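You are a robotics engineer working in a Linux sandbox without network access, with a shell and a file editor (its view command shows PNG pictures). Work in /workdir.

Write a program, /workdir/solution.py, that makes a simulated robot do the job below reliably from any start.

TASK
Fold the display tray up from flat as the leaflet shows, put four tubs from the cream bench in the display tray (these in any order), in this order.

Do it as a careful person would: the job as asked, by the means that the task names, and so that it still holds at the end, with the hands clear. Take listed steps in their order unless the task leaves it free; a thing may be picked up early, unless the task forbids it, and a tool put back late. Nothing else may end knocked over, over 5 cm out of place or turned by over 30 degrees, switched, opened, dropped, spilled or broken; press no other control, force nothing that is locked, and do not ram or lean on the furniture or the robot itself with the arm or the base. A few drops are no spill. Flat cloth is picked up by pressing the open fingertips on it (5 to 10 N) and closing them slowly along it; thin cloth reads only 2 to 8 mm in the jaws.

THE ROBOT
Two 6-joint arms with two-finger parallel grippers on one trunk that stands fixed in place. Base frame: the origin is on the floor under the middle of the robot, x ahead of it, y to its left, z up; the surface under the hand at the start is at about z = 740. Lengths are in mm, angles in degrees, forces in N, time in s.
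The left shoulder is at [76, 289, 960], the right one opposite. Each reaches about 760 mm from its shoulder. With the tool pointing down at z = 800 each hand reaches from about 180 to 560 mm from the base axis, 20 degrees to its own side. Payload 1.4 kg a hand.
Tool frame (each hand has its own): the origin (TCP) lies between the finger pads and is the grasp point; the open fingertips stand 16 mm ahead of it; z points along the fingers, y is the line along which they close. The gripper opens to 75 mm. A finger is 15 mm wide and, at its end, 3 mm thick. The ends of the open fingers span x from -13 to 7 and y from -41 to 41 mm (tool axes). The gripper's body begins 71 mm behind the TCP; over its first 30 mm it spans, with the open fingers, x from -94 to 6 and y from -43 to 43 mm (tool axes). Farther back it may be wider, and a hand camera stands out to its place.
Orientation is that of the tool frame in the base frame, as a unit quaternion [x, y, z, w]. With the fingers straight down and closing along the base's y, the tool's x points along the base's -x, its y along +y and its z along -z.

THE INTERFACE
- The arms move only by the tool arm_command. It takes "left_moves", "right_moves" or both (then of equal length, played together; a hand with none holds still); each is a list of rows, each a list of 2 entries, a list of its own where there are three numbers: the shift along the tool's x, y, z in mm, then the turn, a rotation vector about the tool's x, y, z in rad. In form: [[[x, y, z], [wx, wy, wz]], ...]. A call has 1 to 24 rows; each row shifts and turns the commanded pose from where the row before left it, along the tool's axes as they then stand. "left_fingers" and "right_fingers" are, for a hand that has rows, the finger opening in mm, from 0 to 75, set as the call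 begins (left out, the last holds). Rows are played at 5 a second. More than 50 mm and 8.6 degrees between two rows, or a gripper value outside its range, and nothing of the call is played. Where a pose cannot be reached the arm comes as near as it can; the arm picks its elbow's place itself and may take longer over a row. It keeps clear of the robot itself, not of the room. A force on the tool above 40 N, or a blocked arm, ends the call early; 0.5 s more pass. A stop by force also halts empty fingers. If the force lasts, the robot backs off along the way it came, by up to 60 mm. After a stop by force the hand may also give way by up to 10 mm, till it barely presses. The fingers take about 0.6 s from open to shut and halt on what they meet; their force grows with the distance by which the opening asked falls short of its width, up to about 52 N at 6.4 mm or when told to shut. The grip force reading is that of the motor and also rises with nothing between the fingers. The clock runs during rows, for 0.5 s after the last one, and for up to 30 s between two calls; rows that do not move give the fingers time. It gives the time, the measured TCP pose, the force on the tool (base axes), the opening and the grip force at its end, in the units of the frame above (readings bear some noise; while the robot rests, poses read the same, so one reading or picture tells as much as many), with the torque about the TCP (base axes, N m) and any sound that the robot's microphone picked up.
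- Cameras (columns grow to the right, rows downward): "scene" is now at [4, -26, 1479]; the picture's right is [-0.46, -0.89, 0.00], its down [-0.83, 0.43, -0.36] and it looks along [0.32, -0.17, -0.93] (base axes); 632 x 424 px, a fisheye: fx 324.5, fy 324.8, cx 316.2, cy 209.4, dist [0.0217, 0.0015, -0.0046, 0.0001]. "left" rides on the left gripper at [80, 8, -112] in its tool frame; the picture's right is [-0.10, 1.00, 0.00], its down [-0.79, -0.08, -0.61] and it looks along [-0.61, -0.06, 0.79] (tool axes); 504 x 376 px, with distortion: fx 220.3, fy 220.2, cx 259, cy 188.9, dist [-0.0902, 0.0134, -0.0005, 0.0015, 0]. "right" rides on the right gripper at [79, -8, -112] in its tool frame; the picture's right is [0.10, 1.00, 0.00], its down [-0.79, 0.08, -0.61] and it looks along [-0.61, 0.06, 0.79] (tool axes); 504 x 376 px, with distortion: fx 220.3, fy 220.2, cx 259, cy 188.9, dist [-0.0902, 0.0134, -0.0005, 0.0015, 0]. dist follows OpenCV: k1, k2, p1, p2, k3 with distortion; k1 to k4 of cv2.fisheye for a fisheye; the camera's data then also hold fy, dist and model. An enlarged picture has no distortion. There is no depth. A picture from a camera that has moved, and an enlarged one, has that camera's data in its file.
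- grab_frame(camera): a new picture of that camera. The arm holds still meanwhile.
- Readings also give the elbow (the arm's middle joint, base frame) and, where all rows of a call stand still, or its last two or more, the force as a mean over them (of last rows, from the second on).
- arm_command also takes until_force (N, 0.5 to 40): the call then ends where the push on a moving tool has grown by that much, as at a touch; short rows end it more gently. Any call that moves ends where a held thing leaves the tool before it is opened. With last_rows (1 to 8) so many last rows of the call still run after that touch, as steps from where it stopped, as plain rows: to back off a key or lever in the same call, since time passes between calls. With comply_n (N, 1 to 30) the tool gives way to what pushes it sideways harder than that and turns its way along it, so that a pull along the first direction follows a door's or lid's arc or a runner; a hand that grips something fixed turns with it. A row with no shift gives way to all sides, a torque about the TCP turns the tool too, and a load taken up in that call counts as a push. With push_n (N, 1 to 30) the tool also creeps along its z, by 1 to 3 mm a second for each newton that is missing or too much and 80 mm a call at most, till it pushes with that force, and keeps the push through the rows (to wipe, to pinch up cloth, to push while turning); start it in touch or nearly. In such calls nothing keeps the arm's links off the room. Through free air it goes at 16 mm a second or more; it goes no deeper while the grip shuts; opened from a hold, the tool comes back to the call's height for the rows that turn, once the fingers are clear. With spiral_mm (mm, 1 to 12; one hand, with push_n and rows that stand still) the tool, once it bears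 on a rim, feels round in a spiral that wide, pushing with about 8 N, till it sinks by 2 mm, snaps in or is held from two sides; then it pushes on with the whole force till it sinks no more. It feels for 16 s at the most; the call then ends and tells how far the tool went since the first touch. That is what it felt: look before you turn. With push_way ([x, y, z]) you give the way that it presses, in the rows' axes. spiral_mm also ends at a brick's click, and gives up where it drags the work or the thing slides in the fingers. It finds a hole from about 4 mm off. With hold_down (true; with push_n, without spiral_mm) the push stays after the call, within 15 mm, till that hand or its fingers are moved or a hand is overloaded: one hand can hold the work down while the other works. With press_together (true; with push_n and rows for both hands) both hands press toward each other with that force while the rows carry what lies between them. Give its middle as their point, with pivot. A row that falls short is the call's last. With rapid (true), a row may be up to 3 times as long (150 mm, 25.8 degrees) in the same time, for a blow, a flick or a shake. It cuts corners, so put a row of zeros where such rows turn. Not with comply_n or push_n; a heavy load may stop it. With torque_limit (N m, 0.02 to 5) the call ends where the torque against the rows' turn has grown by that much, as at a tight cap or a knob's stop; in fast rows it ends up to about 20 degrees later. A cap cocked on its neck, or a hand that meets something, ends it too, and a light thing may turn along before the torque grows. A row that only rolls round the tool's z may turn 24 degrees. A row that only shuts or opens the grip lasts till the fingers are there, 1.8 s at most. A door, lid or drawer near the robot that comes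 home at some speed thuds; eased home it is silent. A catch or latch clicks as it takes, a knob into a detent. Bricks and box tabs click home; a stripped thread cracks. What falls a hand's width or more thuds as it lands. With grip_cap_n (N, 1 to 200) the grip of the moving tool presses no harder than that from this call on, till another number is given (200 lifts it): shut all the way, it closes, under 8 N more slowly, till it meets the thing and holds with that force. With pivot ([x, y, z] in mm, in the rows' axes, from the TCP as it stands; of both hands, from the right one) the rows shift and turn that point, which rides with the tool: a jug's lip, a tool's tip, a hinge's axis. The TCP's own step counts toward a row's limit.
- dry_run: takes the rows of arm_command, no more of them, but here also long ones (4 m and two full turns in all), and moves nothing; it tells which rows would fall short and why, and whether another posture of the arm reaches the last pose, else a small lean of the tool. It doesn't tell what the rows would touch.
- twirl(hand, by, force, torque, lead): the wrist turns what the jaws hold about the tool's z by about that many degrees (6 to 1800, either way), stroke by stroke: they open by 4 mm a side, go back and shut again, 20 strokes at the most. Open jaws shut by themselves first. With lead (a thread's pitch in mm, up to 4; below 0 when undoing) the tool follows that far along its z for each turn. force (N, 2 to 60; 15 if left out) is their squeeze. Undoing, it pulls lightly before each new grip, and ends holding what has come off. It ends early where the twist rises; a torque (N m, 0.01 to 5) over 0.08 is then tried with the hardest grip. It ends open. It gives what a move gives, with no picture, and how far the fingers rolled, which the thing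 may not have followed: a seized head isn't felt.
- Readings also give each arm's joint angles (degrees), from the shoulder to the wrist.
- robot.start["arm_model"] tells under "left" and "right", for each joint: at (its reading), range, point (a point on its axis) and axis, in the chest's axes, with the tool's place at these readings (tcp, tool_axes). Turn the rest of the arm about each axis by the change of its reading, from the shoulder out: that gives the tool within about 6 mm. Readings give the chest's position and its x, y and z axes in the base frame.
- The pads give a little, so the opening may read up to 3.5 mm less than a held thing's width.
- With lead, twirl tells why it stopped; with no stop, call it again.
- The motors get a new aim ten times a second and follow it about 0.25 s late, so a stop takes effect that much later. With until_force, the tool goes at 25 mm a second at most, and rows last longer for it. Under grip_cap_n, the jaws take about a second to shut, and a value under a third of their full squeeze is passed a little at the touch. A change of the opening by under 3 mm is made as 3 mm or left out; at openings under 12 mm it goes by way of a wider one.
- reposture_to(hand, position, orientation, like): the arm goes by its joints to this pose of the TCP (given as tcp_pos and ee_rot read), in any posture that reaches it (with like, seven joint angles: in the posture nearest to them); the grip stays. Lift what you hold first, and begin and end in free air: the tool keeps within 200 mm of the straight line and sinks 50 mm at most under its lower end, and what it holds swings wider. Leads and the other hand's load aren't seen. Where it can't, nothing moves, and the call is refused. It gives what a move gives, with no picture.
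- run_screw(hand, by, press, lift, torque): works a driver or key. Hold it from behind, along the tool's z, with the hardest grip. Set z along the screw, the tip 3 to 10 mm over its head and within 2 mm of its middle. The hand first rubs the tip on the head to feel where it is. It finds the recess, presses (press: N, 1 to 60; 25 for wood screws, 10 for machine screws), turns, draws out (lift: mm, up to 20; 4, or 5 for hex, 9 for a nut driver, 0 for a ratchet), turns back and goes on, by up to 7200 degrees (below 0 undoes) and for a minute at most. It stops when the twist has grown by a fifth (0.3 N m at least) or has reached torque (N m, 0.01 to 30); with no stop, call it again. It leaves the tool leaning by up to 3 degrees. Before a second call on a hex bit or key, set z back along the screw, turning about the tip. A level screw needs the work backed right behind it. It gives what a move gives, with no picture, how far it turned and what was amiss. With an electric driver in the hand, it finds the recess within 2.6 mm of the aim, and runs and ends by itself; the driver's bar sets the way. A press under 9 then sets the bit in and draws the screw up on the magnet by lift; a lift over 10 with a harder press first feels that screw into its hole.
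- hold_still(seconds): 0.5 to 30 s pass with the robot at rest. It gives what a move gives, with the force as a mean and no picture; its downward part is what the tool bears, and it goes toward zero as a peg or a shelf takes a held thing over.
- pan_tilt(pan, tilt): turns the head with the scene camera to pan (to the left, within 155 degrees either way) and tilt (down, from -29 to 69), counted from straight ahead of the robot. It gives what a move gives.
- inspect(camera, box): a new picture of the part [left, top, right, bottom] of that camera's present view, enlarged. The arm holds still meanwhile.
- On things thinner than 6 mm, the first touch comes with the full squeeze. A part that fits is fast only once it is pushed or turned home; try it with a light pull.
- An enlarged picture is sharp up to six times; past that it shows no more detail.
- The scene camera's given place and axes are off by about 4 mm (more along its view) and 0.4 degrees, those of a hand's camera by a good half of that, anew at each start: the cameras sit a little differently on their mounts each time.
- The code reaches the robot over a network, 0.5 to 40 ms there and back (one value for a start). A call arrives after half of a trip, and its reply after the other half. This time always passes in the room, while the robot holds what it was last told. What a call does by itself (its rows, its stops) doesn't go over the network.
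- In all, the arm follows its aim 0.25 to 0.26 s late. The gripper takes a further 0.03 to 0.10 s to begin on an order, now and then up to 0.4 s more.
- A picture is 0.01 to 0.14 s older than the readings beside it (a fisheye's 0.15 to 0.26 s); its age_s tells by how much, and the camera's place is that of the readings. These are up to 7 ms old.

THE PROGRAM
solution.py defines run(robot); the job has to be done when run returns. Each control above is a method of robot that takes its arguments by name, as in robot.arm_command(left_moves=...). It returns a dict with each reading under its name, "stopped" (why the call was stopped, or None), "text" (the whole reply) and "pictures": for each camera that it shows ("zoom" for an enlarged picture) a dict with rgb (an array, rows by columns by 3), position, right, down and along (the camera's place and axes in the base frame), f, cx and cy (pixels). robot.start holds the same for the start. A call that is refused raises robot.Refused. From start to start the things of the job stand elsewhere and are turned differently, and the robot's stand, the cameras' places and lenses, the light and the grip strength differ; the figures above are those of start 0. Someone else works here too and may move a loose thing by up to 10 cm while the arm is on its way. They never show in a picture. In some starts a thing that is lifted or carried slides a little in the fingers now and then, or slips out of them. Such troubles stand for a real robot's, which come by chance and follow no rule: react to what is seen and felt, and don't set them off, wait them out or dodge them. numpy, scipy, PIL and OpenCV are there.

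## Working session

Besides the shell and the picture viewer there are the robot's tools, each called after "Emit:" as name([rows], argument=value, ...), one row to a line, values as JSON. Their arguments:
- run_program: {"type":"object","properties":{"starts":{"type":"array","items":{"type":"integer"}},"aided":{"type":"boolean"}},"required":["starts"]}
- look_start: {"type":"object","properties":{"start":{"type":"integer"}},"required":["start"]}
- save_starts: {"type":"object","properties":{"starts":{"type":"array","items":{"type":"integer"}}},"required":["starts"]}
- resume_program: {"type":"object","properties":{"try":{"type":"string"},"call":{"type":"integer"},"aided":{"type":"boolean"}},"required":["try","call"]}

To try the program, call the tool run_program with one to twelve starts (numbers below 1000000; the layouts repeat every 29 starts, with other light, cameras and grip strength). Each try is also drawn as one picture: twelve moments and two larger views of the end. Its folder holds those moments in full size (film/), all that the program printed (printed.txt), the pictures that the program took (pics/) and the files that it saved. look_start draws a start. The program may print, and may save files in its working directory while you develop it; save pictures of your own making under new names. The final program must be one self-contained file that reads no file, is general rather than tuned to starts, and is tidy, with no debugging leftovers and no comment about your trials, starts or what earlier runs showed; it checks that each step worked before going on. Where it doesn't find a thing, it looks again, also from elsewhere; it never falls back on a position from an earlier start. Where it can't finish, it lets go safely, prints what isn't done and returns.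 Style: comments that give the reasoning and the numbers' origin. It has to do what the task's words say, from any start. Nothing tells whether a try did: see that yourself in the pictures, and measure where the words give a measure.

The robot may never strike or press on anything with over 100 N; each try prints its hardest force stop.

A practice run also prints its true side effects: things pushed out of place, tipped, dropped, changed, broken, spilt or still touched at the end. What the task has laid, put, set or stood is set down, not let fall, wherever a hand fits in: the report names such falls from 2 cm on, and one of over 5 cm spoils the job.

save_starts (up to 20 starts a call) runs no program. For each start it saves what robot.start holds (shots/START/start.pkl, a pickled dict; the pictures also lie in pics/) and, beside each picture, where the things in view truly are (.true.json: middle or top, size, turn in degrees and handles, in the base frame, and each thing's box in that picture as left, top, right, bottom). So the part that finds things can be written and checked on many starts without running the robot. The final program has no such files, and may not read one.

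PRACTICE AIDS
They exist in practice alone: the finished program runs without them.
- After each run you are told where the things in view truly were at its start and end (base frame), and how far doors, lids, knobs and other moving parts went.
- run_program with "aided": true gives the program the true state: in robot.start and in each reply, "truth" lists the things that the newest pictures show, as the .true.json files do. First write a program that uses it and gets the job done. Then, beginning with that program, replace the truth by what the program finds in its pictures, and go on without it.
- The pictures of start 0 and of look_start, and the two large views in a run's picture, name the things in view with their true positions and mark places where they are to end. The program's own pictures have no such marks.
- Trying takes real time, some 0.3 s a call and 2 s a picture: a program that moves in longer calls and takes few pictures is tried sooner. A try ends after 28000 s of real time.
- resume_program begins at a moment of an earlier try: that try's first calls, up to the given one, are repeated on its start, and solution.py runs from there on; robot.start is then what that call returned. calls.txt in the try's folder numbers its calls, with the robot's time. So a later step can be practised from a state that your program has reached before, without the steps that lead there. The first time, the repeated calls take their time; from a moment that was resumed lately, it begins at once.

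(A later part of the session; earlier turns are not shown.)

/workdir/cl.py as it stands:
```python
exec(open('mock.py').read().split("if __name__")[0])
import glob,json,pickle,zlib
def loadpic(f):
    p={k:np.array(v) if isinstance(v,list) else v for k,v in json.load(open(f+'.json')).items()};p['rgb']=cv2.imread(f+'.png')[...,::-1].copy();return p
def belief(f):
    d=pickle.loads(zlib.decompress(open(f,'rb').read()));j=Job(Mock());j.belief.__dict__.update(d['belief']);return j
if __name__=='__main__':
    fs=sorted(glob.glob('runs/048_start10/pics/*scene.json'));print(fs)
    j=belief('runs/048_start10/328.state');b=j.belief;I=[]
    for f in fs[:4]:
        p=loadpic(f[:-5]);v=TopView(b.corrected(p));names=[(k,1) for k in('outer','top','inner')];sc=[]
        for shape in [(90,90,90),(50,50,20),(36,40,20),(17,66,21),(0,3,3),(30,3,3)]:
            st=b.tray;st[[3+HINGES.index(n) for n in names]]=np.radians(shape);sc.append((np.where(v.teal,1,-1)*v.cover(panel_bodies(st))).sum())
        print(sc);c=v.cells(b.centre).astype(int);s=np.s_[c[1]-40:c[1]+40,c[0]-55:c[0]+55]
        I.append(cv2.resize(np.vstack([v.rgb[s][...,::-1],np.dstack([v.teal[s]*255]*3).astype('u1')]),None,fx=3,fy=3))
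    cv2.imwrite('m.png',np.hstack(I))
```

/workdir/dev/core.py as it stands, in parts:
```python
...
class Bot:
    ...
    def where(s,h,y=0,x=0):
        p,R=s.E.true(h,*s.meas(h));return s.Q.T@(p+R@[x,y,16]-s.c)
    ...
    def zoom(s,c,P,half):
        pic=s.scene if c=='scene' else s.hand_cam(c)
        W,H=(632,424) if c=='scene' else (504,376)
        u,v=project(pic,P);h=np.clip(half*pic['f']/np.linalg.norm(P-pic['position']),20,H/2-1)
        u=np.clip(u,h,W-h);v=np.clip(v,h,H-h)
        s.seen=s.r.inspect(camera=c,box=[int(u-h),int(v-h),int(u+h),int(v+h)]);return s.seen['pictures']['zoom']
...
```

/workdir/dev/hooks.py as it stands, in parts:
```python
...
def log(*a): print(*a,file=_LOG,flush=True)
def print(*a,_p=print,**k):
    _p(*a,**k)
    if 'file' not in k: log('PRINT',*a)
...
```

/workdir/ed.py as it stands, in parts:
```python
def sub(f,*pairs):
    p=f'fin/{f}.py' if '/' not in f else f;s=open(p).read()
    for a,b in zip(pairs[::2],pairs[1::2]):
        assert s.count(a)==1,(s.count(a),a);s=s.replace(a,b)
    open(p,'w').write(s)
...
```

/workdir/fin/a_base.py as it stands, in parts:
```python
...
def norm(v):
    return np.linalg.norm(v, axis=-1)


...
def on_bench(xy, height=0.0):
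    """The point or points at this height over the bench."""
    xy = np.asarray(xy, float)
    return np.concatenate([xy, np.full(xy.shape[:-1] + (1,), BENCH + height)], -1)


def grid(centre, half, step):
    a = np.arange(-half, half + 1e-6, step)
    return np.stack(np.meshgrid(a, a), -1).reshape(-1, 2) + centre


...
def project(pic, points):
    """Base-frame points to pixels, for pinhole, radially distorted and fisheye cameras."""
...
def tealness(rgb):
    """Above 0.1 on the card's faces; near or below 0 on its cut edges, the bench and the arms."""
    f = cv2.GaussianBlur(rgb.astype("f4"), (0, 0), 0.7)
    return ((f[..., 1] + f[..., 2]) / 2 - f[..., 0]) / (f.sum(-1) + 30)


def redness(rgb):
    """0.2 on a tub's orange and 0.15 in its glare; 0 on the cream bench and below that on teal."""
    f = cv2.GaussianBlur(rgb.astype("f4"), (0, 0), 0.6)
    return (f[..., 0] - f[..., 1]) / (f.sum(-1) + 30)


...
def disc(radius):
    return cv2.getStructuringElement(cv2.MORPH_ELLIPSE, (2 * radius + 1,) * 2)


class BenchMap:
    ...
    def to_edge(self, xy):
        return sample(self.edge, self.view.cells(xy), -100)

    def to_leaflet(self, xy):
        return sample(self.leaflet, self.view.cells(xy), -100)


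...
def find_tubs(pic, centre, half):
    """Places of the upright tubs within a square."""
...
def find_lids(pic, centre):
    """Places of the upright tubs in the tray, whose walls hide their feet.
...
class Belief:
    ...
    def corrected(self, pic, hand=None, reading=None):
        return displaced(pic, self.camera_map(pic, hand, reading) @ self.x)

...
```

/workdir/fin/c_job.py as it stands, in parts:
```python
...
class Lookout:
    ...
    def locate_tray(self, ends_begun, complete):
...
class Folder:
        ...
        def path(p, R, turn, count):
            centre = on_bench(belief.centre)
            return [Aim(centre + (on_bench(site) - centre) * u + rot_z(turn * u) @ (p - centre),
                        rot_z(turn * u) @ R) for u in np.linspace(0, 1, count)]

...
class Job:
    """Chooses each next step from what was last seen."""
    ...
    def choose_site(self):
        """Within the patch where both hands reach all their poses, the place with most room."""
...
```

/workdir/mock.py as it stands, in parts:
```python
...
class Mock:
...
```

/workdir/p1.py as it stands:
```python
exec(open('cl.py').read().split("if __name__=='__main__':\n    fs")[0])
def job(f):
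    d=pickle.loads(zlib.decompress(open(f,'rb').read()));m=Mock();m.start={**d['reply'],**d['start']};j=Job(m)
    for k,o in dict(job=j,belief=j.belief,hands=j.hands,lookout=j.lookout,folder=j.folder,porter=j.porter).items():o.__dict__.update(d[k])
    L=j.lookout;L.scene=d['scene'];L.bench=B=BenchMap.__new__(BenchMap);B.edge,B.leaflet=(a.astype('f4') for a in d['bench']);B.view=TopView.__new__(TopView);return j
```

Emit:
save_starts(starts=[20020,20021,20022,20023,20024,20025,20026,20027,20028,20029,20030,20031,20032,20033,20034,20035,20036,20037,20038,20039])

```text
shots/20020: start.pkl, pics/000_scene.true.json, pics/000_right.true.json, pics/000_left.true.json
shots/20021: start.pkl, pics/000_scene.true.json, pics/000_right.true.json, pics/000_left.true.json
shots/20022: start.pkl, pics/000_scene.true.json, pics/000_right.true.json, pics/000_left.true.json
shots/20023: start.pkl, pics/000_scene.true.json, pics/000_right.true.json, pics/000_left.true.json
shots/20024: start.pkl, pics/000_scene.true.json, pics/000_right.true.json, pics/000_left.true.json
shots/20025: start.pkl, pics/000_scene.true.json, pics/000_right.true.json, pics/000_left.true.json
shots/20026: start.pkl, pics/000_scene.true.json, pics/000_right.true.json, pics/000_left.true.json
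shots/20027: start.pkl, pics/000_scene.true.json, pics/000_right.true.json, pics/000_left.true.json
shots/20028: start.pkl, pics/000_scene.true.json, pics/000_right.true.json, pics/000_left.true.json
shots/20029: start.pkl, pics/000_scene.true.json, pics/000_right.true.json, pics/000_left.true.json
shots/20030: start.pkl, pics/000_scene.true.json, pics/000_right.true.json, pics/000_left.true.json
shots/20031: start.pkl, pics/000_scene.true.json, pics/000_right.true.json, pics/000_left.true.json
shots/20032: start.pkl, pics/000_scene.true.json, pics/000_right.true.json, pics/000_left.true.json
shots/20033: start.pkl, pics/000_scene.true.json, pics/000_right.true.json, pics/000_left.true.json
shots/20034: start.pkl, pics/000_scene.true.json, pics/000_right.true.json, pics/000_left.true.json
shots/20035: start.pkl, pics/000_scene.true.json, pics/000_right.true.json, pics/000_left.true.json
shots/20036: start.pkl, pics/000_scene.true.json, pics/000_right.true.json, pics/000_left.true.json
shots/20037: start.pkl, pics/000_scene.true.json, pics/000_right.true.json, pics/000_left.true.json
shots/20038: start.pkl, pics/000_scene.true.json, pics/000_right.true.json, pics/000_left.true.json
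shots/20039: start.pkl, pics/000_scene.true.json, pics/000_right.true.json, pics/000_left.true.json
```

Emit:
save_starts(starts=[20040,20041,20042,20043,20044,20045,20046,20047,20048,20049,20050,20051,20052,20053,20054,20055,20056,20057,20058,20059])

```text
shots/20040: start.pkl, pics/000_scene.true.json, pics/000_right.true.json, pics/000_left.true.json
shots/20041: start.pkl, pics/000_scene.true.json, pics/000_right.true.json, pics/000_left.true.json
shots/20042: start.pkl, pics/000_scene.true.json, pics/000_right.true.json, pics/000_left.true.json
shots/20043: start.pkl, pics/000_scene.true.json, pics/000_right.true.json, pics/000_left.true.json
shots/20044: start.pkl, pics/000_scene.true.json, pics/000_right.true.json, pics/000_left.true.json
shots/20045: start.pkl, pics/000_scene.true.json, pics/000_right.true.json, pics/000_left.true.json
shots/20046: start.pkl, pics/000_scene.true.json, pics/000_right.true.json, pics/000_left.true.json
shots/20047: start.pkl, pics/000_scene.true.json, pics/000_right.true.json, pics/000_left.true.json
shots/20048: start.pkl, pics/000_scene.true.json, pics/000_right.true.json, pics/000_left.true.json
shots/20049: start.pkl, pics/000_scene.true.json, pics/000_right.true.json, pics/000_left.true.json
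shots/20050: start.pkl, pics/000_scene.true.json, pics/000_right.true.json, pics/000_left.true.json
shots/20051: start.pkl, pics/000_scene.true.json, pics/000_right.true.json, pics/000_left.true.json
shots/20052: start.pkl, pics/000_scene.true.json, pics/000_right.true.json, pics/000_left.true.json
shots/20053: start.pkl, pics/000_scene.true.json, pics/000_right.true.json, pics/000_left.true.json
shots/20054: start.pkl, pics/000_scene.true.json, pics/000_right.true.json, pics/000_left.true.json
shots/20055: start.pkl, pics/000_scene.true.json, pics/000_right.true.json, pics/000_left.true.json
shots/20056: start.pkl, pics/000_scene.true.json, pics/000_right.true.json, pics/000_left.true.json
shots/20057: start.pkl, pics/000_scene.true.json, pics/000_right.true.json, pics/000_left.true.json
shots/20058: start.pkl, pics/000_scene.true.json, pics/000_right.true.json, pics/000_left.true.json
shots/20059: start.pkl, pics/000_scene.true.json, pics/000_right.true.json, pics/000_left.true.json
```

Emit:
save_starts(starts=[20060,20061,20062,20063,20064,20065,20066,20067,20068,20069,20070,20071,20072,20073,20074,20075,20076,20077,20078,20079])

```text
shots/20060: start.pkl, pics/000_scene.true.json, pics/000_right.true.json, pics/000_left.true.json
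shots/20061: start.pkl, pics/000_scene.true.json, pics/000_right.true.json, pics/000_left.true.json
shots/20062: start.pkl, pics/000_scene.true.json, pics/000_right.true.json, pics/000_left.true.json
shots/20063: start.pkl, pics/000_scene.true.json, pics/000_right.true.json, pics/000_left.true.json
shots/20064: start.pkl, pics/000_scene.true.json, pics/000_right.true.json, pics/000_left.true.json
shots/20065: start.pkl, pics/000_scene.true.json, pics/000_right.true.json, pics/000_left.true.json
shots/20066: start.pkl, pics/000_scene.true.json, pics/000_right.true.json, pics/000_left.true.json
shots/20067: start.pkl, pics/000_scene.true.json, pics/000_right.true.json, pics/000_left.true.json
shots/20068: start.pkl, pics/000_scene.true.json, pics/000_right.true.json, pics/000_left.true.json
shots/20069: start.pkl, pics/000_scene.true.json, pics/000_right.true.json, pics/000_left.true.json
shots/20070: start.pkl, pics/000_scene.true.json, pics/000_right.true.json, pics/000_left.true.json
shots/20071: start.pkl, pics/000_scene.true.json, pics/000_right.true.json, pics/000_left.true.json
shots/20072: start.pkl, pics/000_scene.true.json, pics/000_right.true.json, pics/000_left.true.json
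shots/20073: start.pkl, pics/000_scene.true.json, pics/000_right.true.json, pics/000_left.true.json
shots/20074: start.pkl, pics/000_scene.true.json, pics/000_right.true.json, pics/000_left.true.json
shots/20075: start.pkl, pics/000_scene.true.json, pics/000_right.true.json, pics/000_left.true.json
shots/20076: start.pkl, pics/000_scene.true.json, pics/000_right.true.json, pics/000_left.true.json
shots/20077: start.pkl, pics/000_scene.true.json, pics/000_right.true.json, pics/000_left.true.json
shots/20078: start.pkl, pics/000_scene.true.json, pics/000_right.true.json, pics/000_left.true.json
shots/20079: start.pkl, pics/000_scene.true.json, pics/000_right.true.json, pics/000_left.true.json
```

```bash
cd /workdir; cat > col3.py <<'E'
exec(open('p1.py').read())
import os
R=[]
for s in sorted(os.listdir('shots'),key=int):
    o=[]
    for cam in('scene','left','right'):
        pic=loadpic(f'shots/{s}/pics/000_{cam}');im=pic['rgb'].astype(float);teal=tealness(pic['rgb'])
        m=cv2.erode((teal>.1).astype('u1'),disc(2))>0
        c=np.percentile(im[m],60,axis=0) if m.sum()>100 else np.full(3,np.nan)
        o.append(c)
    R.append((s,np.array(o)))
G=np.array([r[1] for r in R])
for k,cam in enumerate(('scene','left','right')):
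    g=G[:,k,1];i=np.argsort(g);i=i[~np.isnan(g[i])]
    print(cam,'dark',[(R[j][0],int(g[j])) for j in i[:4]],'bright',[(R[j][0],int(g[j])) for j in i[-6:]],'median',np.nanmedian(g))
    for a,b in((0,1),(2,1)):print('   ratio',a,b,np.nanpercentile(G[:,k,a]/G[:,k,b],[0,5,50,95,100]).round(2))
E
python3 col3.py
```

```text
scene dark [('20010', 103), ('20020', 113), ('20018', 115), ('20068', 115)] bright [('17', 161), ('20045', 163), ('20001', 166), ('20056', 170), ('23', 171), ('11018', 199)] median 137.0
   ratio 0 1 [0.5 0.5 0.5 0.5 0.6]
   ratio 2 1 [0.8 0.9 0.9 1.  1. ]
left dark [('20006', 101), ('20013', 105), ('20052', 109), ('16', 110)] bright [('23', 161), ('8', 162), ('20069', 163), ('20045', 170), ('20067', 172), ('20016', 179)] median 136.0
   ratio 0 1 [0.5 0.5 0.5 0.5 0.6]
   ratio 2 1 [0.9 0.9 0.9 1.  1. ]
right dark [('20004', 92), ('20018', 108), ('20053', 111), ('16', 113)] bright [('20070', 163), ('20043', 163), ('11018', 165), ('20056', 168), ('20060', 171), ('17', 190)] median 137.0
   ratio 0 1 [0.5 0.5 0.5 0.6 0.6]
   ratio 2 1 [0.8 0.9 0.9 1.  1. ]
```

```bash
cd /workdir; cat ed.py; cat mock.py | head -30; python3 - <<'E'
from ed import *
sub('fin/a_base.py','''    f = cv2.GaussianBlur(rgb.astype("f4"), (0, 0), 0.6)
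    return (f[..., 0] - f[..., 1]) / (f.sum(-1) + 30)
''','''    r, g, b = cv2.split(cv2.GaussianBlur(rgb.astype("f4"), (0, 0), 0.6))
    # A bright picture clips the red. In this orange it stands 1.8 times as far over the green
    # as the green over the blue; a bench that is bright enough to clip has over 175 in blue.
    r = np.where((r > 245) & (b < 175), np.maximum(r, g + 1.8 * (g - b)), r)
    return (r - g) / (r + g + b + 30)
''')
E
cat > gain.py <<'E'
exec(open('p1.py').read())
import os
def laststate(d):
    return sorted(glob.glob(d+'/*.state'),key=lambda f:int(os.path.basename(f)[:-6]))[-1]
def level(pic):
    m=cv2.erode((tealness(pic['rgb'])>.1).astype('u1'),disc(2))>0
    return np.percentile(pic['rgb'][m][:,1],60)/137
def gained(pic,g):
    return {**pic,'rgb':np.clip(pic['rgb']*g,0,255).astype('u1')}
GAINS=(.6,.75,1,1.2,1.35,1.5,1.65)
if __name__=='__main__':
  for d in sorted(glob.glob('runs/069*')+glob.glob('runs/062*')):
    if '11018' in d:continue
    j=job(laststate(d));b=j.belief
    first=loadpic(sorted(glob.glob(d+'/pics/*scene.json'))[1][:-5]);k=level(first)
    pic=b.corrected(loadpic(sorted(glob.glob(d+'/pics/*zoom.json'))[-1][:-5]))
    L0=np.array(j.lookout.filled);o=[]
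    for g in GAINS:
        L=find_lids(gained(pic,g/k),b.centre);o.append('%d/%.0f'%(len(L),max([norm(L0-l).min() for l in L]+[0])))
    sc=b.corrected(first);T0=np.array(find_tubs(sc,(450,0),600));o2=[]
    for g in GAINS:
        T=find_tubs(gained(sc,g/k),(450,0),600);o2.append('%d/%.0f'%(len(T),max([norm(T0-l).min() for l in T]+[0])))
    print(d[5:].ljust(15),'%.2f'%k,*o,'| tubs',len(T0),*o2)
E
python3 gain.py
```

```text
def sub(f,*pairs):
    p=f'fin/{f}.py' if '/' not in f else f;s=open(p).read()
    for a,b in zip(pairs[::2],pairs[1::2]):
        assert s.count(a)==1,(s.count(a),a);s=s.replace(a,b)
    open(p,'w').write(s)
def span(f,a,b,new):
    p=f'fin/{f}.py';s=open(p).read();assert s.count(a)==1,(s.count(a),a);i=s.index(a);j=s.index(b,i);open(p,'w').write(s[:i]+new+s[j:])
import pickle,sys,inspect as I
exec(''.join(open(f'fin/{f}.py').read() for f in('a_base','b_motion','c_job')))
np.set_printoptions(precision=1,suppress=True,linewidth=160)
class Mock:
    Refused=KeyError
    def __init__(s,n=3):
        s.start=pickle.load(open(f'shots/{n}/start.pkl','rb'));s.r=dict(s.start);s.worst={};s.t=0
        s.c={h:(np.array(s.r[h+'_tcp_pos'],float),Rotation.from_quat(s.r[h+'_ee_rot']).as_matrix()) for h in HANDS}
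    def arm_command(s,**kw):
        st=[f.function for f in I.stack(0)[1:6]];name=[f for f in st if f not in('play','move','swing','grip','insist','shut')][0]
        n=max(len(kw.get(h+'_moves',[])) for h in HANDS);s.t+=n/5+.5
        for i in range(n):
            for h in HANDS:
                if h+'_moves' not in kw:continue
                d,w=kw[h+'_moves'][i];assert norm(d)<50 and norm(w)<.15,(name,d,w)
                p,R=s.c[h];s.c[h]=(p+R@d,R@rot(w));k=(name,h[0]);sl=s.job.hands.arms[h].slack(*s.c[h])
                s.worst[k]=min(s.worst.get(k,99),sl)
        for h in HANDS:
            s.r[h+'_tcp_pos']=s.c[h][0];s.r[h+'_ee_rot']=Rotation.from_matrix(s.c[h][1]).as_quat()
            if h+'_fingers' in kw:s.r[h+'_gripper_width']={'tuck':10,'swivel':2.5,'pick':46}.get(name,0) if kw[h+'_fingers']<5 else kw[h+'_fingers']
        s.r['text']='';s.r['stopped']=None;return dict(s.r)
def fresh(c,yaw,n=3):
    m=Mock(n);j=m.job=Job(m);b=j.belief;b.set_pose(c,yaw,1);L=j.lookout
    b.feel_height=lambda *a:0;L.confirm_tray=lambda h,**k:0;L.tray_from=lambda h:1;L.angle_of=lambda *a:85;L.tray_from=lambda h:[b.set_hinge(n,20) for n in HINGES if n[0]=='zz'] or 1
    j.hands.reaches_=j.hands.reaches;L.park();return m,j
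if __name__=='__main__':
  for cx in(420,450,485):
    for cy in(0,60,90):
      for dyaw in (-8,8):
        m,j=fresh((cx,cy),dyaw);err=''
062_start10     0.97 4/0 4/0 4/0 4/0 4/1 4/3 2/1 | tubs 4 4/0 4/0 4/0 4/3 4/2 4/2 4/1
062_start13     0.91 4/1 4/1 4/0 4/0 4/0 4/1 4/1 | tubs 4 4/0 4/0 4/0 4/5 4/3 4/2 4/1
062_start14     1.07 4/1 4/0 4/0 4/0 4/0 4/3 4/1 | tubs 4 4/0 4/0 4/0 4/4 4/2 4/1 4/1
062_start15     0.96 4/0 4/0 4/0 4/0 4/0 4/0 4/0 | tubs 4 4/0 4/0 4/0 4/4 4/3 5/216 4/1
062_start16     0.93 4/0 4/0 4/0 4/0 4/0 4/0 4/0 | tubs 4 4/0 4/0 4/0 4/0 4/3 4/2 4/1
062_start17     1.19 4/0 4/0 4/0 4/0 4/0 4/0 4/0 | tubs 4 4/0 4/0 4/0 4/0 4/4 4/3 4/3
062_start18     0.96 4/0 4/0 4/0 4/0 4/1 4/0 3/2 | tubs 4 4/0 4/0 4/0 4/5 4/3 4/2 4/1
062_start19     1.07 4/1 4/1 4/1 4/0 4/1 4/1 4/1 | tubs 4 4/0 4/0 4/0 4/3 4/3 4/1 4/1
062_start20     0.88 4/0 4/0 4/0 4/0 4/0 4/0 4/4 | tubs 4 4/0 4/0 4/0 4/6 4/3 4/2 4/1
062_start21     0.93 4/0 4/1 4/1 4/1 4/1 4/1 4/1 | tubs 4 4/0 4/0 4/0 4/3 4/2 4/1 4/1
062_start3      1.07 4/0 4/0 4/0 4/0 4/0 4/0 4/0 | tubs 4 4/0 4/0 4/0 4/0 4/6 4/5 4/3
062_start8      1.18 4/1 4/0 4/0 4/0 4/0 4/0 4/0 | tubs 4 4/2 4/2 4/2 4/0 4/3 4/2 4/1
069_start10031  0.90 4/0 4/0 4/0 4/0 4/1 4/1 2/1 | tubs 4 4/0 4/0 4/0 4/3 4/3 4/2 4/1
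069_start1016   0.93 4/0 4/0 4/0 4/0 4/0 4/0 4/2 | tubs 4 4/0 4/0 4/0 4/0 4/3 4/3 4/1
069_start12034  0.94 4/0 4/0 4/0 4/0 4/0 4/1 4/1 | tubs 4 4/0 4/0 4/0 4/4 4/3 4/2 4/1
069_start2034   1.02 4/0 4/0 4/0 4/0 4/0 4/1 4/3 | tubs 4 4/0 4/0 4/0 4/4 4/2 4/1 5/288
069_start3022   0.99 4/0 4/0 4/0 4/0 4/0 4/0 4/0 | tubs 4 4/0 4/0 4/0 4/3 4/2 4/1 4/0
069_start4038   0.93 4/0 4/0 4/0 4/0 4/0 4/1 4/1 | tubs 4 4/0 4/0 4/0 4/4 4/2 4/1 4/1
069_start5028   1.18 4/0 4/0 4/0 4/0 4/0 4/1 3/1 | tubs 4 4/0 4/0 4/0 4/0 4/2 4/1 4/1
069_start6015   1.05 4/0 4/0 4/0 4/0 4/0 4/0 4/1 | tubs 4 4/0 4/0 4/0 4/4 4/4 4/2 4/1
069_start7011   0.93 4/0 4/0 4/0 4/0 4/0 4/0 4/1 | tubs 4 4/0 4/0 4/0 4/4 4/2 4/2 4/1
069_start8027   0.91 4/0 4/0 4/0 4/0 4/1 4/1 2/1 | tubs 4 4/0 4/0 4/0 4/3 4/3 4/2 4/1
069_start9015   1.11 4/1 4/1 4/0 4/0 4/0 4/4 4/1 | tubs 4 4/7 4/7 4/6 4/5 4/5 4/6 4/6
```

```bash
cd /workdir; python3 - <<'E'
from ed import *
sub('fin/a_base.py','''    # as the green over the blue; a bench that is bright enough to clip has over 175 in blue.
    r = np.where((r > 245) & (b < 175), np.maximum(r, g + 1.8 * (g - b)), r)
''','''    # as the green over the blue; a bench that is bright enough to clip has 185 or more in blue.
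    r = r + (r > 245) * np.clip((185 - b) / 50, 0, 1) * np.maximum(g + 1.8 * (g - b) - r, 0)
''')
E
python3 gain.py
cat > gain2.py <<'E'
exec(open('gain.py').read().split("if __name__")[0])
I=[]
for d in ['runs/062_start15','runs/069_start2034','runs/069_start11018','runs/069_start5028']:
    j=job(laststate(d));b=j.belief
    first=loadpic(sorted(glob.glob(d+'/pics/*scene.json'))[1][:-5]);k=level(first);sc=gained(b.corrected(first),1.5/k)
    im=sc['rgb'][...,::-1].copy()
    for t in find_tubs(sc,(450,0),600):cv2.circle(im,tuple(project(sc,on_bench(t,80)).astype(int).tolist()),12,(255,0,0),1)
    I.append(im)
cv2.imwrite('m.png',np.vstack([np.hstack(I[:2]),np.hstack(I[2:])]))
E
python3 gain2.py
```

```text
062_start10     0.97 4/0 4/0 4/0 4/0 4/1 3/1 2/1 | tubs 4 4/0 4/0 4/0 4/2 4/2 4/0 4/1
062_start13     0.91 4/1 4/1 4/0 4/0 4/0 4/1 4/1 | tubs 4 4/0 4/0 4/0 4/3 4/2 4/1 4/1
062_start14     1.07 4/1 4/0 4/0 4/0 4/0 4/3 2/1 | tubs 4 4/0 4/0 4/0 4/2 4/1 4/1 4/2
062_start15     0.96 4/0 4/0 4/0 4/0 4/0 4/0 4/0 | tubs 4 4/0 4/0 4/0 4/3 4/2 4/1 4/1
062_start16     0.93 4/0 4/0 4/0 4/0 4/0 4/0 4/2 | tubs 4 4/0 4/0 4/0 4/0 4/2 4/1 4/0
062_start17     1.19 4/0 4/0 4/0 4/0 4/0 4/0 4/0 | tubs 4 4/0 4/0 4/0 4/0 4/3 4/2 3/0
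062_start18     0.96 4/0 4/0 4/0 4/0 4/1 4/1 2/2 | tubs 4 4/0 4/0 4/0 4/3 4/2 4/1 4/1
062_start19     1.07 4/1 4/1 4/1 4/0 4/1 4/1 4/1 | tubs 4 4/0 4/0 4/0 4/2 4/1 4/0 4/1
062_start20     0.88 4/0 4/0 4/0 4/0 4/0 4/1 4/2 | tubs 4 4/0 4/0 4/0 4/3 4/2 4/1 4/0
062_start21     0.93 4/0 4/1 4/1 4/1 4/1 4/1 4/1 | tubs 4 4/0 4/0 4/0 4/1 4/1 4/1 4/2
062_start3      1.07 4/0 4/0 4/0 4/0 4/0 4/0 4/0 | tubs 4 4/0 4/0 4/0 4/0 4/4 4/2 4/1
062_start8      1.18 4/1 4/0 4/0 4/0 4/0 4/0 4/0 | tubs 4 4/1 4/1 4/1 4/0 4/2 4/1 4/1
069_start10031  0.90 4/0 4/0 4/0 4/0 4/1 4/1 2/1 | tubs 4 4/0 4/0 4/0 4/2 4/2 4/1 4/1
069_start1016   0.93 4/0 4/0 4/0 4/0 4/0 4/1 4/1 | tubs 4 4/0 4/0 4/0 4/0 4/2 4/1 4/0
069_start12034  0.94 4/0 4/0 4/0 4/0 4/0 4/1 4/2 | tubs 4 4/0 4/0 4/0 4/1 4/2 4/1 4/0
069_start2034   1.02 4/0 4/0 4/0 4/0 4/0 4/1 4/1 | tubs 4 4/0 4/0 4/0 4/2 4/1 4/0 4/1
069_start3022   0.99 4/0 4/0 4/0 4/0 4/0 4/0 4/1 | tubs 4 4/0 4/0 4/0 4/2 4/1 4/1 4/1
069_start4038   0.93 4/0 4/0 4/0 4/0 4/0 4/1 4/1 | tubs 4 4/0 4/0 4/0 4/2 4/1 4/1 4/1
069_start5028   1.18 4/0 4/0 4/0 4/0 4/0 4/1 2/1 | tubs 4 4/0 4/0 4/0 4/0 4/1 4/1 4/0
069_start6015   1.05 4/0 4/0 4/0 4/0 4/0 4/0 4/1 | tubs 4 4/0 4/0 4/0 4/3 4/1 4/1 4/1
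069_start7011   0.93 4/0 4/0 4/0 4/0 4/0 4/1 4/1 | tubs 4 4/0 4/0 4/0 4/2 4/1 4/1 4/0
069_start8027   0.91 4/0 4/0 4/0 4/0 4/1 4/1 2/1 | tubs 4 4/0 4/0 4/0 4/2 4/1 4/1 4/1
069_start9015   1.11 4/1 4/1 4/0 4/0 4/0 4/2 4/1 | tubs 4 4/4 4/4 4/3 4/2 4/3 4/3 4/4
```

View /workdir/m.png

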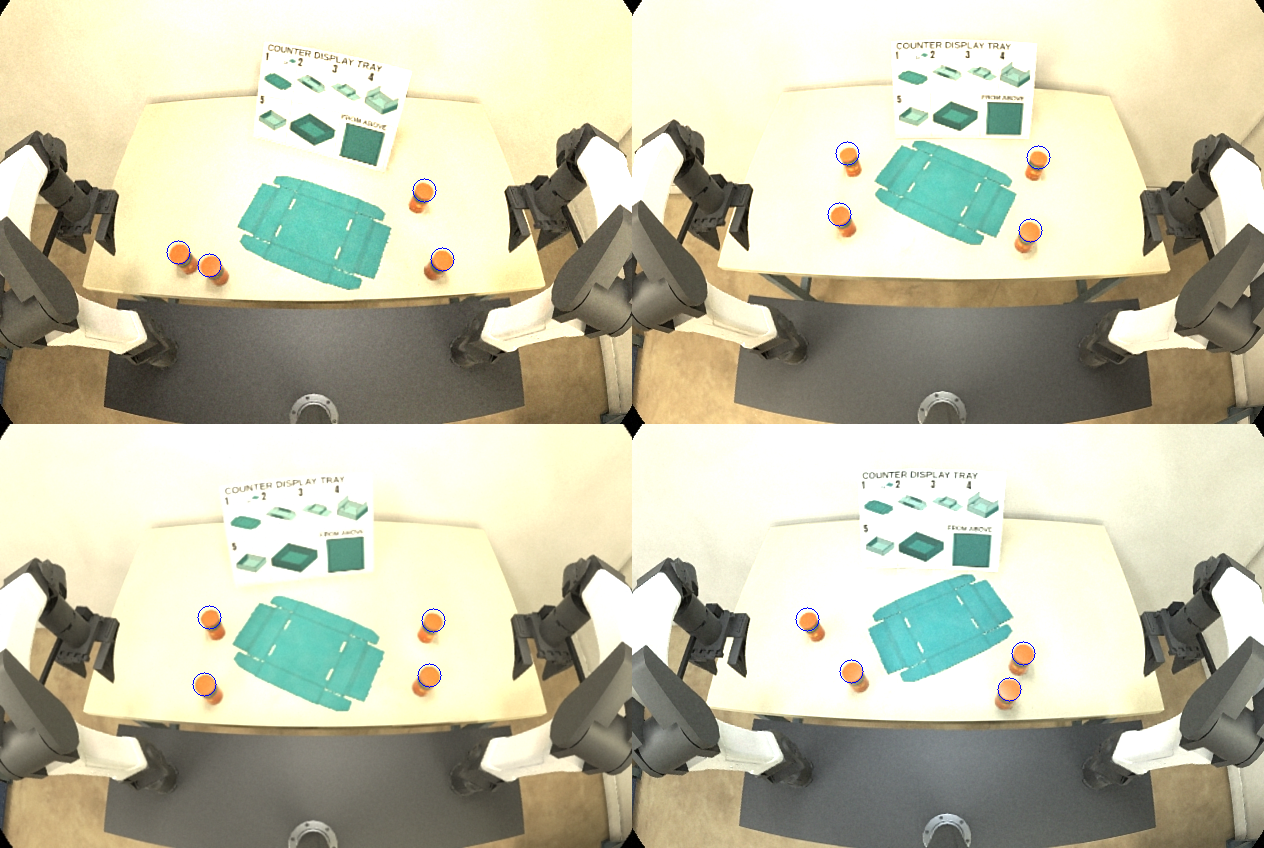

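```bash
cd /workdir; cat > gain3.py <<'E'
exec(open('gain.py').read().split("if __name__")[0])
import copy
P=grid((400,0),520,10)
for d in sorted(glob.glob('runs/069*')+glob.glob('runs/062*')[:6]):
    st=sorted(glob.glob(d+'/*.state'),key=lambda f:int(os.path.basename(f)[:-6]))[0]
    first=loadpic(sorted(glob.glob(d+'/pics/*scene.json'))[1][:-5]);k=level(first);zoom=loadpic(sorted(glob.glob(d+'/pics/*zoom.json'))[0][:-5])
    o=[];ref=None
    for g in (1,.6,.75,1.2,1.35,1.5):
        j=Job(Mock());L=j.lookout;L.scene=gained(first,g/k);L.tray_close_up=lambda:gained(zoom,g/k)
        ok=L.locate_tray(set(),False)
        if not ok:o.append('NO');continue
        reach=np.min([norm(P-a.turret) for a in j.hands.arms.values()],0);near=(reach<520)&(reach>200)
        e=L.bench.to_edge(P);lf=L.bench.to_leaflet(P);good=(e>45)&(lf>70)&near;site=j.choose_site()
        if ref is None:ref=(e,lf,good,site,j.belief.centre);o.append('%d'%good.sum());continue
        o.append('[bad %d lost %d site %.0f c %.1f q%.2f]'%((good&((ref[0]<25)|(ref[1]<40))).sum(),(ref[2]&~good).sum(),norm(site-ref[3]),norm(j.belief.centre-ref[4]),j.belief.quality[0]))
    print(d[5:].ljust(15),*o)
E
python3 gain3.py
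```

```text
062_start10     2080 [bad 0 lost 4 site 0 c 0.6 q1.00] [bad 0 lost 1 site 0 c 0.6 q1.00] [bad 0 lost 1 site 0 c 0.6 q1.00] [bad 0 lost 7 site 0 c 0.5 q1.00] [bad 0 lost 32 site 0 c 1.0 q1.00]
062_start14     2630 [bad 0 lost 0 site 0 c 0.3 q1.00] [bad 0 lost 0 site 0 c 0.0 q1.00] [bad 0 lost 0 site 0 c 0.1 q1.00] [bad 0 lost 31 site 0 c 0.7 q1.00] [bad 0 lost 31 site 0 c 1.2 q1.00]
062_start15     2971 [bad 0 lost 1 site 0 c 0.0 q1.00] [bad 0 lost 1 site 0 c 0.0 q1.00] [bad 0 lost 8 site 0 c 0.0 q1.00] [bad 0 lost 364 site 0 c 0.1 q1.00] [bad 0 lost 354 site 0 c 0.6 q1.00]
062_start17     1962 [bad 0 lost 4 site 0 c 0.0 q1.00] [bad 0 lost 0 site 0 c 0.0 q1.00] [bad 0 lost 4 site 0 c 0.0 q1.00] [bad 0 lost 68 site 5 c 0.1 q1.00] [bad 0 lost 347 site 5 c 0.4 q1.00]
062_start19     2623 [bad 0 lost 0 site 0 c 0.0 q1.00] [bad 0 lost 1 site 0 c 0.0 q1.00] [bad 0 lost 2 site 0 c 0.0 q1.00] [bad 0 lost 55 site 0 c 0.2 q1.00] [bad 0 lost 60 site 0 c 0.5 q1.00]
062_start3      2196 [bad 0 lost 0 site 0 c 2.4 q0.74] [bad 0 lost 0 site 0 c 2.5 q0.75] [bad 0 lost 0 site 0 c 0.2 q0.79] [bad 0 lost 241 site 0 c 0.4 q0.81] [bad 0 lost 316 site 0 c 0.2 q0.82]
069_start10031  2617 [bad 0 lost 0 site 0 c 0.7 q0.97] [bad 0 lost 0 site 0 c 0.7 q0.98] [bad 0 lost 0 site 0 c 0.6 q1.00] [bad 0 lost 11 site 0 c 0.6 q1.00] [bad 0 lost 34 site 0 c 0.4 q1.00]
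069_start1016   2634 [bad 0 lost 1 site 0 c 0.0 q1.00] [bad 0 lost 0 site 0 c 0.0 q1.00] [bad 0 lost 0 site 0 c 0.0 q1.00] [bad 0 lost 13 site 0 c 0.2 q1.00] [bad 0 lost 22 site 0 c 0.6 q1.00]
069_start11018  3104 [bad 0 lost 1 site 0 c 0.0 q1.00] [bad 0 lost 0 site 0 c 0.0 q1.00] [bad 0 lost 0 site 0 c 0.0 q1.00] [bad 0 lost 0 site 0 c 0.0 q1.00] [bad 0 lost 0 site 0 c 0.0 q1.00]
069_start12034  3053 [bad 0 lost 0 site 0 c 0.3 q1.00] [bad 0 lost 0 site 0 c 0.0 q1.00] [bad 0 lost 0 site 0 c 0.0 q1.00] [bad 0 lost 60 site 0 c 0.1 q1.00] [bad 0 lost 227 site 0 c 0.4 q1.00]
069_start2034   2613 [bad 0 lost 0 site 0 c 0.0 q1.00] [bad 0 lost 0 site 0 c 0.0 q1.00] [bad 0 lost 0 site 0 c 0.0 q1.00] [bad 0 lost 170 site 0 c 0.1 q1.00] [bad 0 lost 162 site 0 c 0.4 q1.00]
069_start3022   2557 [bad 0 lost 0 site 0 c 0.0 q1.00] [bad 0 lost 0 site 0 c 0.0 q1.00] [bad 0 lost 0 site 0 c 0.0 q1.00] [bad 0 lost 109 site 0 c 0.1 q1.00] [bad 0 lost 103 site 0 c 0.4 q1.00]
069_start4038   2203 [bad 0 lost 0 site 0 c 0.0 q1.00] [bad 0 lost 0 site 0 c 0.0 q1.00] [bad 0 lost 1 site 0 c 0.0 q1.00] [bad 0 lost 70 site 0 c 0.5 q1.00] [bad 0 lost 87 site 0 c 0.9 q1.00]
069_start5028   3036 [bad 0 lost 0 site 0 c 0.6 q1.00] [bad 0 lost 4 site 0 c 0.6 q1.00] [bad 0 lost 0 site 0 c 0.6 q1.00] [bad 0 lost 53 site 0 c 0.6 q1.00] [bad 0 lost 172 site 0 c 0.5 q1.00]
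069_start6015   1601 [bad 0 lost 0 site 0 c 0.0 q1.00] [bad 0 lost 0 site 0 c 0.0 q1.00] [bad 0 lost 0 site 0 c 0.0 q1.00] [bad 0 lost 25 site 0 c 0.5 q1.00] [bad 0 lost 25 site 0 c 0.7 q1.00]
069_start7011   2586 [bad 0 lost 0 site 0 c 0.6 q0.99] [bad 0 lost 0 site 0 c 0.0 q0.99] [bad 0 lost 0 site 0 c 0.0 q0.99] [bad 0 lost 209 site 0 c 0.2 q0.98] [bad 0 lost 209 site 0 c 0.5 q0.98]
069_start8027   2626 [bad 0 lost 0 site 0 c 0.0 q1.00] [bad 0 lost 0 site 0 c 0.0 q1.00] [bad 0 lost 0 site 0 c 0.0 q1.00] [bad 0 lost 40 site 0 c 0.3 q1.00] [bad 0 lost 40 site 0 c 0.4 q1.00]
069_start9015   2655 [bad 0 lost 0 site 0 c 0.2 q0.95] [bad 0 lost 0 site 0 c 0.2 q0.98] [bad 0 lost 0 site 5 c 0.1 q1.00] [bad 0 lost 88 site 0 c 0.3 q1.00] [bad 0 lost 83 site 5 c 1.0 q1.00]
```

```bash
cd /workdir; for s in 1016 8027 11018; do echo == $s; grep -B9 -A3 '^!! drag' runs/069_start$s/log.txt | cut -c1-170; grep -n 'stopped\|force' runs/069_start$s/calls.txt | head -3 | cut -c1-300; done; echo; grep -B4 -A4 '^!! fold_ear' runs/069_start3022/log.txt | cut -c1-200; grep -B6 -A4 '^!! swivel' runs/069_start5028/log.txt | cut -c1-250; grep -h '^!!' runs/06[29]*/log.txt | cut -c1-90 | sed 's/[0-9]\+/N/g' | sort | uniq -c | sort -rn
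```

```text
== 1016
   see scene True q 1.00 m 0 [504.5 -47. ] 77.2  | T (510,-41,741|78) 
   found [479.  359.7] [ 378.7 -378.5] [ 482.9 -354.8] [359.7 362.6] filled 0 | T  (478,365,780) (494,-352,780) (358,367,780) (390,-377,780)
STEP 88 t 113 real 176 drag [440.   0.] -77.22480499384775 site [440.   0.]
  89   117 drag        r [137.7 103.1  90.2] L [ 9 19] e [-2.2  1.   0.2] F [ 3 -6  0] w 0.0 38.4
  89   117 drag        l [140.5 -99.8  91.3] L [ 2 14] e [0.5 2.1 1.2] F [ 1 -2  1] w 0.0 39.5
  90   118 drag        r [140.4  99.5  12.4] L [ 9 18] e [ 0.5 -2.3  0.3] F [1 0 2] w 0.0 38.7
  90   118 drag        l [ 141.9 -106.    11.6] L [ 1 13] e [ 1.7 -3.8 -0.3] F [0 0 1] w 0.0 39.1
  91   120 drag        r [140.6  98.8   2.7] L [ 9 18] e [-7.  10.3 12.8] F [-1  1 18] w 0.0 38.3
  91   120 drag        l [ 142.4 -106.9    3.2] L [ 1 13] e [-2.1  3.5  7.1] F [ 0 -2 18] w 0.0 39.5
!! drag stopped in row 9 (right hand): the force on the tool passed its limit at 40 N (the readings are from after the stop); the commanded pose is now the measured one [
  92   122 drag        r [148.9  22.7   4.2] L [10 20] e [0. 0. 0.] F [ 3 -4  2] w 0.0 0.4
  92   122 drag        l [177.9 -77.7   5.6] L [ 4 12] e [0. 0. 0.] F [0 4 5] w 0.0 39.8
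   SNAP 1 !!drag (494,-28,742|61) 
== 8027
   see scene True q 1.00 m 0 [447.3 -47.8] -63.5  | T (445,-43,741|-63) 
   found [484.3 363.2] [382.2 361.7] [ 369.2 -354.5] [ 476.1 -355.1] filled 0 | T  (371,-354,780) (373,365,780) (478,-353,780) (475,367,780)
STEP 90 t 115 real 173 drag [440.   0.] 63.49634838421892 site [440.   0.]
  91   119 drag        r [ 107.5 -107.3   87.7] L [-2 17] e [-2.4 -1.3 -2.2] F [0 0 2] w 0.0 40.7
  91   119 drag        l [108.3 102.8  89.8] L [10  8] e [-1.8 -3.1 -0.1] F [ 6 -4  0] w 0.0 38.6
  92   120 drag        r [ 107.5 -109.8   10.1] L [-2 16] e [-2.4 -3.8 -1.8] F [-1 -1  2] w 0.0 40.6
  92   120 drag        l [111.2 102.1  11.7] L [9 8] e [ 1.1 -3.7 -0.1] F [ 2 -3  2] w 0.0 38.8
  93   122 drag        r [ 108.2 -111.8    2.9] L [-3 16] e [-2.1  4.9  5.2] F [-1 -2 23] w 0.0 41.2
  93   122 drag        l [112.5 103.2   4.5] L [9 8] e [-4.3  0.5  9.8] F [ 4 -4 20] w 0.0 38.6
!! drag stopped in row 12 (right hand): the force on the tool passed its limit at 40 N (the readings are from after the stop); the commanded pose is now the measured one 
  94   124 drag        r [114.4 -34.6   6.8] L [-1 11] e [0. 0. 0.] F [1 6 6] w 0.2 1.1
  94   124 drag        l [177.   45.9   4.3] L [10  9] e [0. 0. 0.] F [ 3 -4  4] w 0.0 38.7
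   SNAP 0 !!drag (444,-10,741|-37) 
== 11018
   see scene True q 1.00 m 0 [418.8  14.9] 64.6  | T (419,18,741|65) 
   found [ 445.6 -359.4] [341.7 360.7] [ 340.8 -360.6] [465.  361.3] filled 0 | T  (464,365,780) (345,-361,780) (449,-359,780) (339,363,780)
STEP 90 t 110 real 166 drag [430.   0.] -64.64816246880766 site [430.   0.]
  91   114 drag        r [109.7 105.6  89.9] L [7 2] e [-0.3 -0.4 -0.1] F [ 4 -4 -1] w 0.0 43.0
  91   114 drag        l [ 110.1 -106.6   88.4] L [-1 14] e [ 0.1 -0.6 -1.6] F [ 0 -1  2] w 0.0 39.5
  92   115 drag        r [110.9 102.9  12.9] L [6 1] e [ 0.8 -3.   0.9] F [0 0 1] w 0.0 43.1
  92   115 drag        l [ 109.8 -111.9   10.2] L [-1 13] e [-0.3 -5.7 -1.7] F [0 1 1] w 0.0 39.3
  93   116 drag        r [110.8 104.1   5.1] L [6 1] e [-4.8 -0.4  9.5] F [-1  3 21] w 0.0 42.9
  93   116 drag        l [ 111.  -110.7    3.7] L [-1 13] e [-0.6  3.7  4.9] F [ 0 -1 26] w 0.0 39.2
!! drag stopped in row 11 (left hand): the force on the tool passed its limit at 40 N (the readings are from after the stop); the commanded pose is now the measured one [
  94   118 drag        r [149.3  51.3   4.8] L [7 2] e [0. 0. 0.] F [ 3 -2  4] w 0.0 43.0
  94   118 drag        l [137.5 -47.5   6.5] L [1 8] e [0. 0. 0.] F [1 4 6] w 0.4 1.1
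   SNAP 0 !!drag (421,7,741|42) 

 119   166 over_fold   r [49.1 -4.6  9.2] L [30 -1] e [-9.1  3.3 20.3] F [10  3 27] w 0.0 41.7
 120   170 over_fold   r [124.9   0.3  87.4] L [30  0] e [-0.1  0.2 -2.6] F [-2  0 -3] w 0.0 42.5
   angle ('wall', np.int64(-1)) 86 | T (459,-1,741|2) fw=85 lfe=-38 rfe=-38
 122   172 fold_ear    r [140.3  93.5   9.7] L [20  6] e [-0.9 -0.5 -0.3] F [ 1 -8  1] w 0.0 41.9
!! fold_ear stopped in row 16 (left hand): the force on the tool passed its limit at 40 N (the readings are from after the stop); the commanded pose is now the measured one []
 123   176 fold_ear    r [ 71.8 140.1  10.5] L [11 22] e [0. 0. 0.] F [-1  5  1] w 0.0 42.1
   SNAP 0 !!fold_ear (459,1,741|3) fw=88 rfe=21
PRINT fold_side was interrupted: stopped in row 16 (left hand): the force on the tool passed its limit at 40 N (the readings are from after the stop); the commanded pose is now the measured one
 125   178 back_off    r [ 75.3 135.  121. ] L [11 23] e [-0.2  2.2  0.6] F [1 1 2] w 0.0 42.2
 181   280 swivel      l [ 99.2 -86.3 104.7] L [ 7 24] e [ 1.2 -3.  -0.6] F [1 0 2] w 44.4 0.1
   see left True q 0.61 m 4 [445.5   9.5] -4.0 [87 82 86 86 79 83  0  0  0  0  0  0] | T (439,15,741|-2) bw=86 fw=85 lbe=85 lfe=81 rbe=81 rfe=81
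 184   283 swivel      l [ 85.5 -45.4  25.6] L [ 8 25] e [-0.9 -0.3  0.6] F [ 1 -4  2] w 44.4 0.0
 185   286 swivel      l [ 83.7 -42.3  26.5] L [ 8 25] e [-2.6  2.8  1.4] F [ 1 -1  1] w 2.5 21.0
 186   291 swivel      l [46.9 62.9 22. ] L [25 -7] e [ 0.6 -2.6 -5.8] F [-2  7 -2] w 2.5 20.8
 187   293 swivel      l [39.6 87.6 28.5] L [25 -8] e [-1.5  0.8  0.4] F [-1  3  0] w 44.2 0.4
!! swivel a pose is out of reach ['left hand out of reach, approached as far as the arm can: row 4 (row 4: joint 4 at its end (1 is at the shoulder); short by 8.0 mm and 0.0 degrees)']
 188   294 swivel      l [ 49.  102.6  79.6] L [26 -4] e [0. 0. 0.] F [ 1 -1  2] w 44.2 0.0
   SNAP 0 !!swivel (437,9,741|-89) bw=86 fw=80 lbe=85 lfe=81 rbe=81 rfe=81
PRINT swivel was interrupted: a pose is out of reach
 190   295 back_off    l [50.8 98.  76.6] L [25 -5] e [ 1.5 -4.3 -2.6] F [ 1 -1  1] w 60.0 0.1
      2 !! drag stopped in row N (left hand): the force on the tool passed its limit at N N (the 
      1 !! swivel a pose is out of reach ['left hand out of reach, approached as far as the arm ca
      1 !! swivel a pose is out of reach ["right hand out of reach, approached as far as the arm c
      1 !! pick stopped in row N (left hand): the force on the tool passed its limit at N N (the 
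      1 !! fold_ear stopped in row N (left hand): the force on the tool passed its limit at N N 
      1 !! drag stopped in row N (right hand): the force on the tool passed its limit at N N (the
      1 !! drag stopped in row N (right hand): the force on the tool passed its limit at N N (th
      1 !! drag stopped in row N (left hand): the force on the tool passed its limit at N N (the
      1 !! back_off a pose is out of reach ['left hand out of reach, approached as far as the arm 
```

```bash
cd /workdir; python3 - <<'E'
import glob,re
for f in sorted(glob.glob('runs/069*/log.txt')):
    L=open(f).read().split('\n')
    for i,l in enumerate(L):
        if l.startswith('STEP') and ' drag ' in l:
            rows=[x for x in L[i+1:i+14] if ' drag ' in x and not x.startswith(('!!','PRINT','STEP'))]
            def F(x):return re.search(r'F \[(.*?)\]',x).group(1).split()
            def Z(x):return re.search(r'[rl] \[(.*?)\]',x).group(1).split()[2]
            print(f[14:19].ljust(6),'turn %4.0f'%float(l.split(']')[1].split()[0]),' | '.join('%s z%s'%(','.join(F(x)),Z(x)) for x in rows[4:8]),'STOP' if any(x.startswith('!!') for x in L[i+1:i+9]) else '')
E
```

```text
10031  turn   52 -1,0,20 z3.2 | 0,-1,23 z4.5 | 0,-13,22 z5. | -2,5,10 z2.4 
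10031  turn   18 -1,1,21 z4.2 | 1,-3,18 z3.3 | 6,-9,14 z4.8 | 5,7,11 z2.9 
1016/  turn  -77 -1,1,18 z2.7 | 0,-2,18 z3.2 | 3,-4,2 z4.2 | 0,4,5 z5.6 STOP
1016/  turn  -60 2,-3,18 z2.7 | 0,-4,19 z2.8 | 0,4,8 z3.6 | -2,-8,14 z3.9 
1016/  turn  -22 0,-3,18 z2.5 | -1,1,18 z3. | 6,7,13 z3.1 | 7,-9,13 z3.8 
11018  turn  -65 -1,3,21 z5.1 | 0,-1,26 z3.7 | 3,-2,4 z4.8 | 1,4,6 z6.5 STOP
11018  turn  -42 -1,-3,18 z4.3 | 0,0,20 z4.1 | 8,3,13 z3.1 | 11,-5,17 z5.2 
11018  turn  -12 0,0,17 z3.4 | 0,1,20 z4.2 | 4,8,14 z3.1 | 5,-10,15 z4.8 
12034  turn  -85 1,-6,21 z3.6 | 0,-1,15 z1.9 | 4,5,10 z2. | -1,-8,14 z3.7 
12034  turn  -42 0,0,17 z3. | 0,0,20 z2.5 | 7,4,13 z3.7 | 10,-6,16 z4.1 
12034  turn  -12 0,2,17 z2.6 | 2,-4,17 z2.9 | 5,7,14 z3.1 | 4,-10,14 z4.2 
2034/  turn  -64 1,-2,23 z4.1 | -1,-5,17 z1.2 | 0,6,11 z3.6 | 3,-8,17 z3.4 
2034/  turn  -23 0,-5,19 z3.3 | -1,1,18 z2.2 | 6,6,12 z3.3 | 7,-9,13 z3.3 
3022/  turn  -46 1,0,22 z3.9 | -1,-3,18 z2.9 | -4,7,13 z3.2 | -3,-10,17 z4.2 
3022/  turn  -15 0,2,19 z2.9 | -1,1,20 z3.3 | 5,7,12 z2.4 | 6,-10,16 z4. 
4038/  turn  -72 0,1,22 z4.8 | 2,0,19 z2.5 | 3,7,11 z3.6 | 0,-8,15 z4.9 
4038/  turn  -33 0,-1,17 z4.1 | 3,-1,17 z3.1 | 8,3,14 z3.2 | 11,-7,20 z4.4 
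5028/  turn   63 0,1,19 z2.3 | 0,1,23 z4.5 | 3,-9,20 z4.8 | 0,7,12 z3.7 
5028/  turn   23 -1,2,18 z2.6 | 0,-1,17 z3.3 | 6,-9,16 z4. | 6,8,10 z3.8 
6015/  turn  -71 0,0,19 z1.9 | 0,-2,22 z3.8 | -1,5,10 z1.6 | 3,-9,19 z4.2 
6015/  turn  -31 0,-4,18 z2. | 3,-2,22 z3.4 | 6,5,10 z3.4 | 9,-7,19 z3.6 
7011/  turn  -74 5,-6,23 z4.3 | 1,-1,19 z2.6 | -2,6,8 z2.4 | 5,-7,17 z4.2 
7011/  turn  -35 0,2,18 z2.8 | 1,0,23 z4. | 8,4,13 z2.7 | 11,-5,18 z3.8 
7011/  turn   -7 0,-3,16 z2.7 | 1,-2,19 z3.2 | 4,8,13 z2.1 | -1,-3,15 z3.8 
8027/  turn   63 -1,-2,23 z2.9 | 4,-4,20 z4.5 | 1,6,6 z6.8 | 3,-4,4 z4.3 STOP
8027/  turn   38 1,0,19 z3.5 | 1,2,20 z3.8 | 12,-5,21 z4.5 | 8,4,11 z2.8 
8027/  turn   12 2,-2,17 z3.8 | -1,2,19 z2.8 | 5,-9,15 z4.3 | 5,8,13 z3.1 
9015/  turn   52 0,-5,19 z3. | 3,0,19 z4.6 | -5,-6,18 z3.9 | 0,7,12 z4.8 
9015/  turn   14 3,-2,15 z2.6 | 0,2,19 z3.8 | 6,-9,13 z4.2 | 5,7,14 z4. 
```

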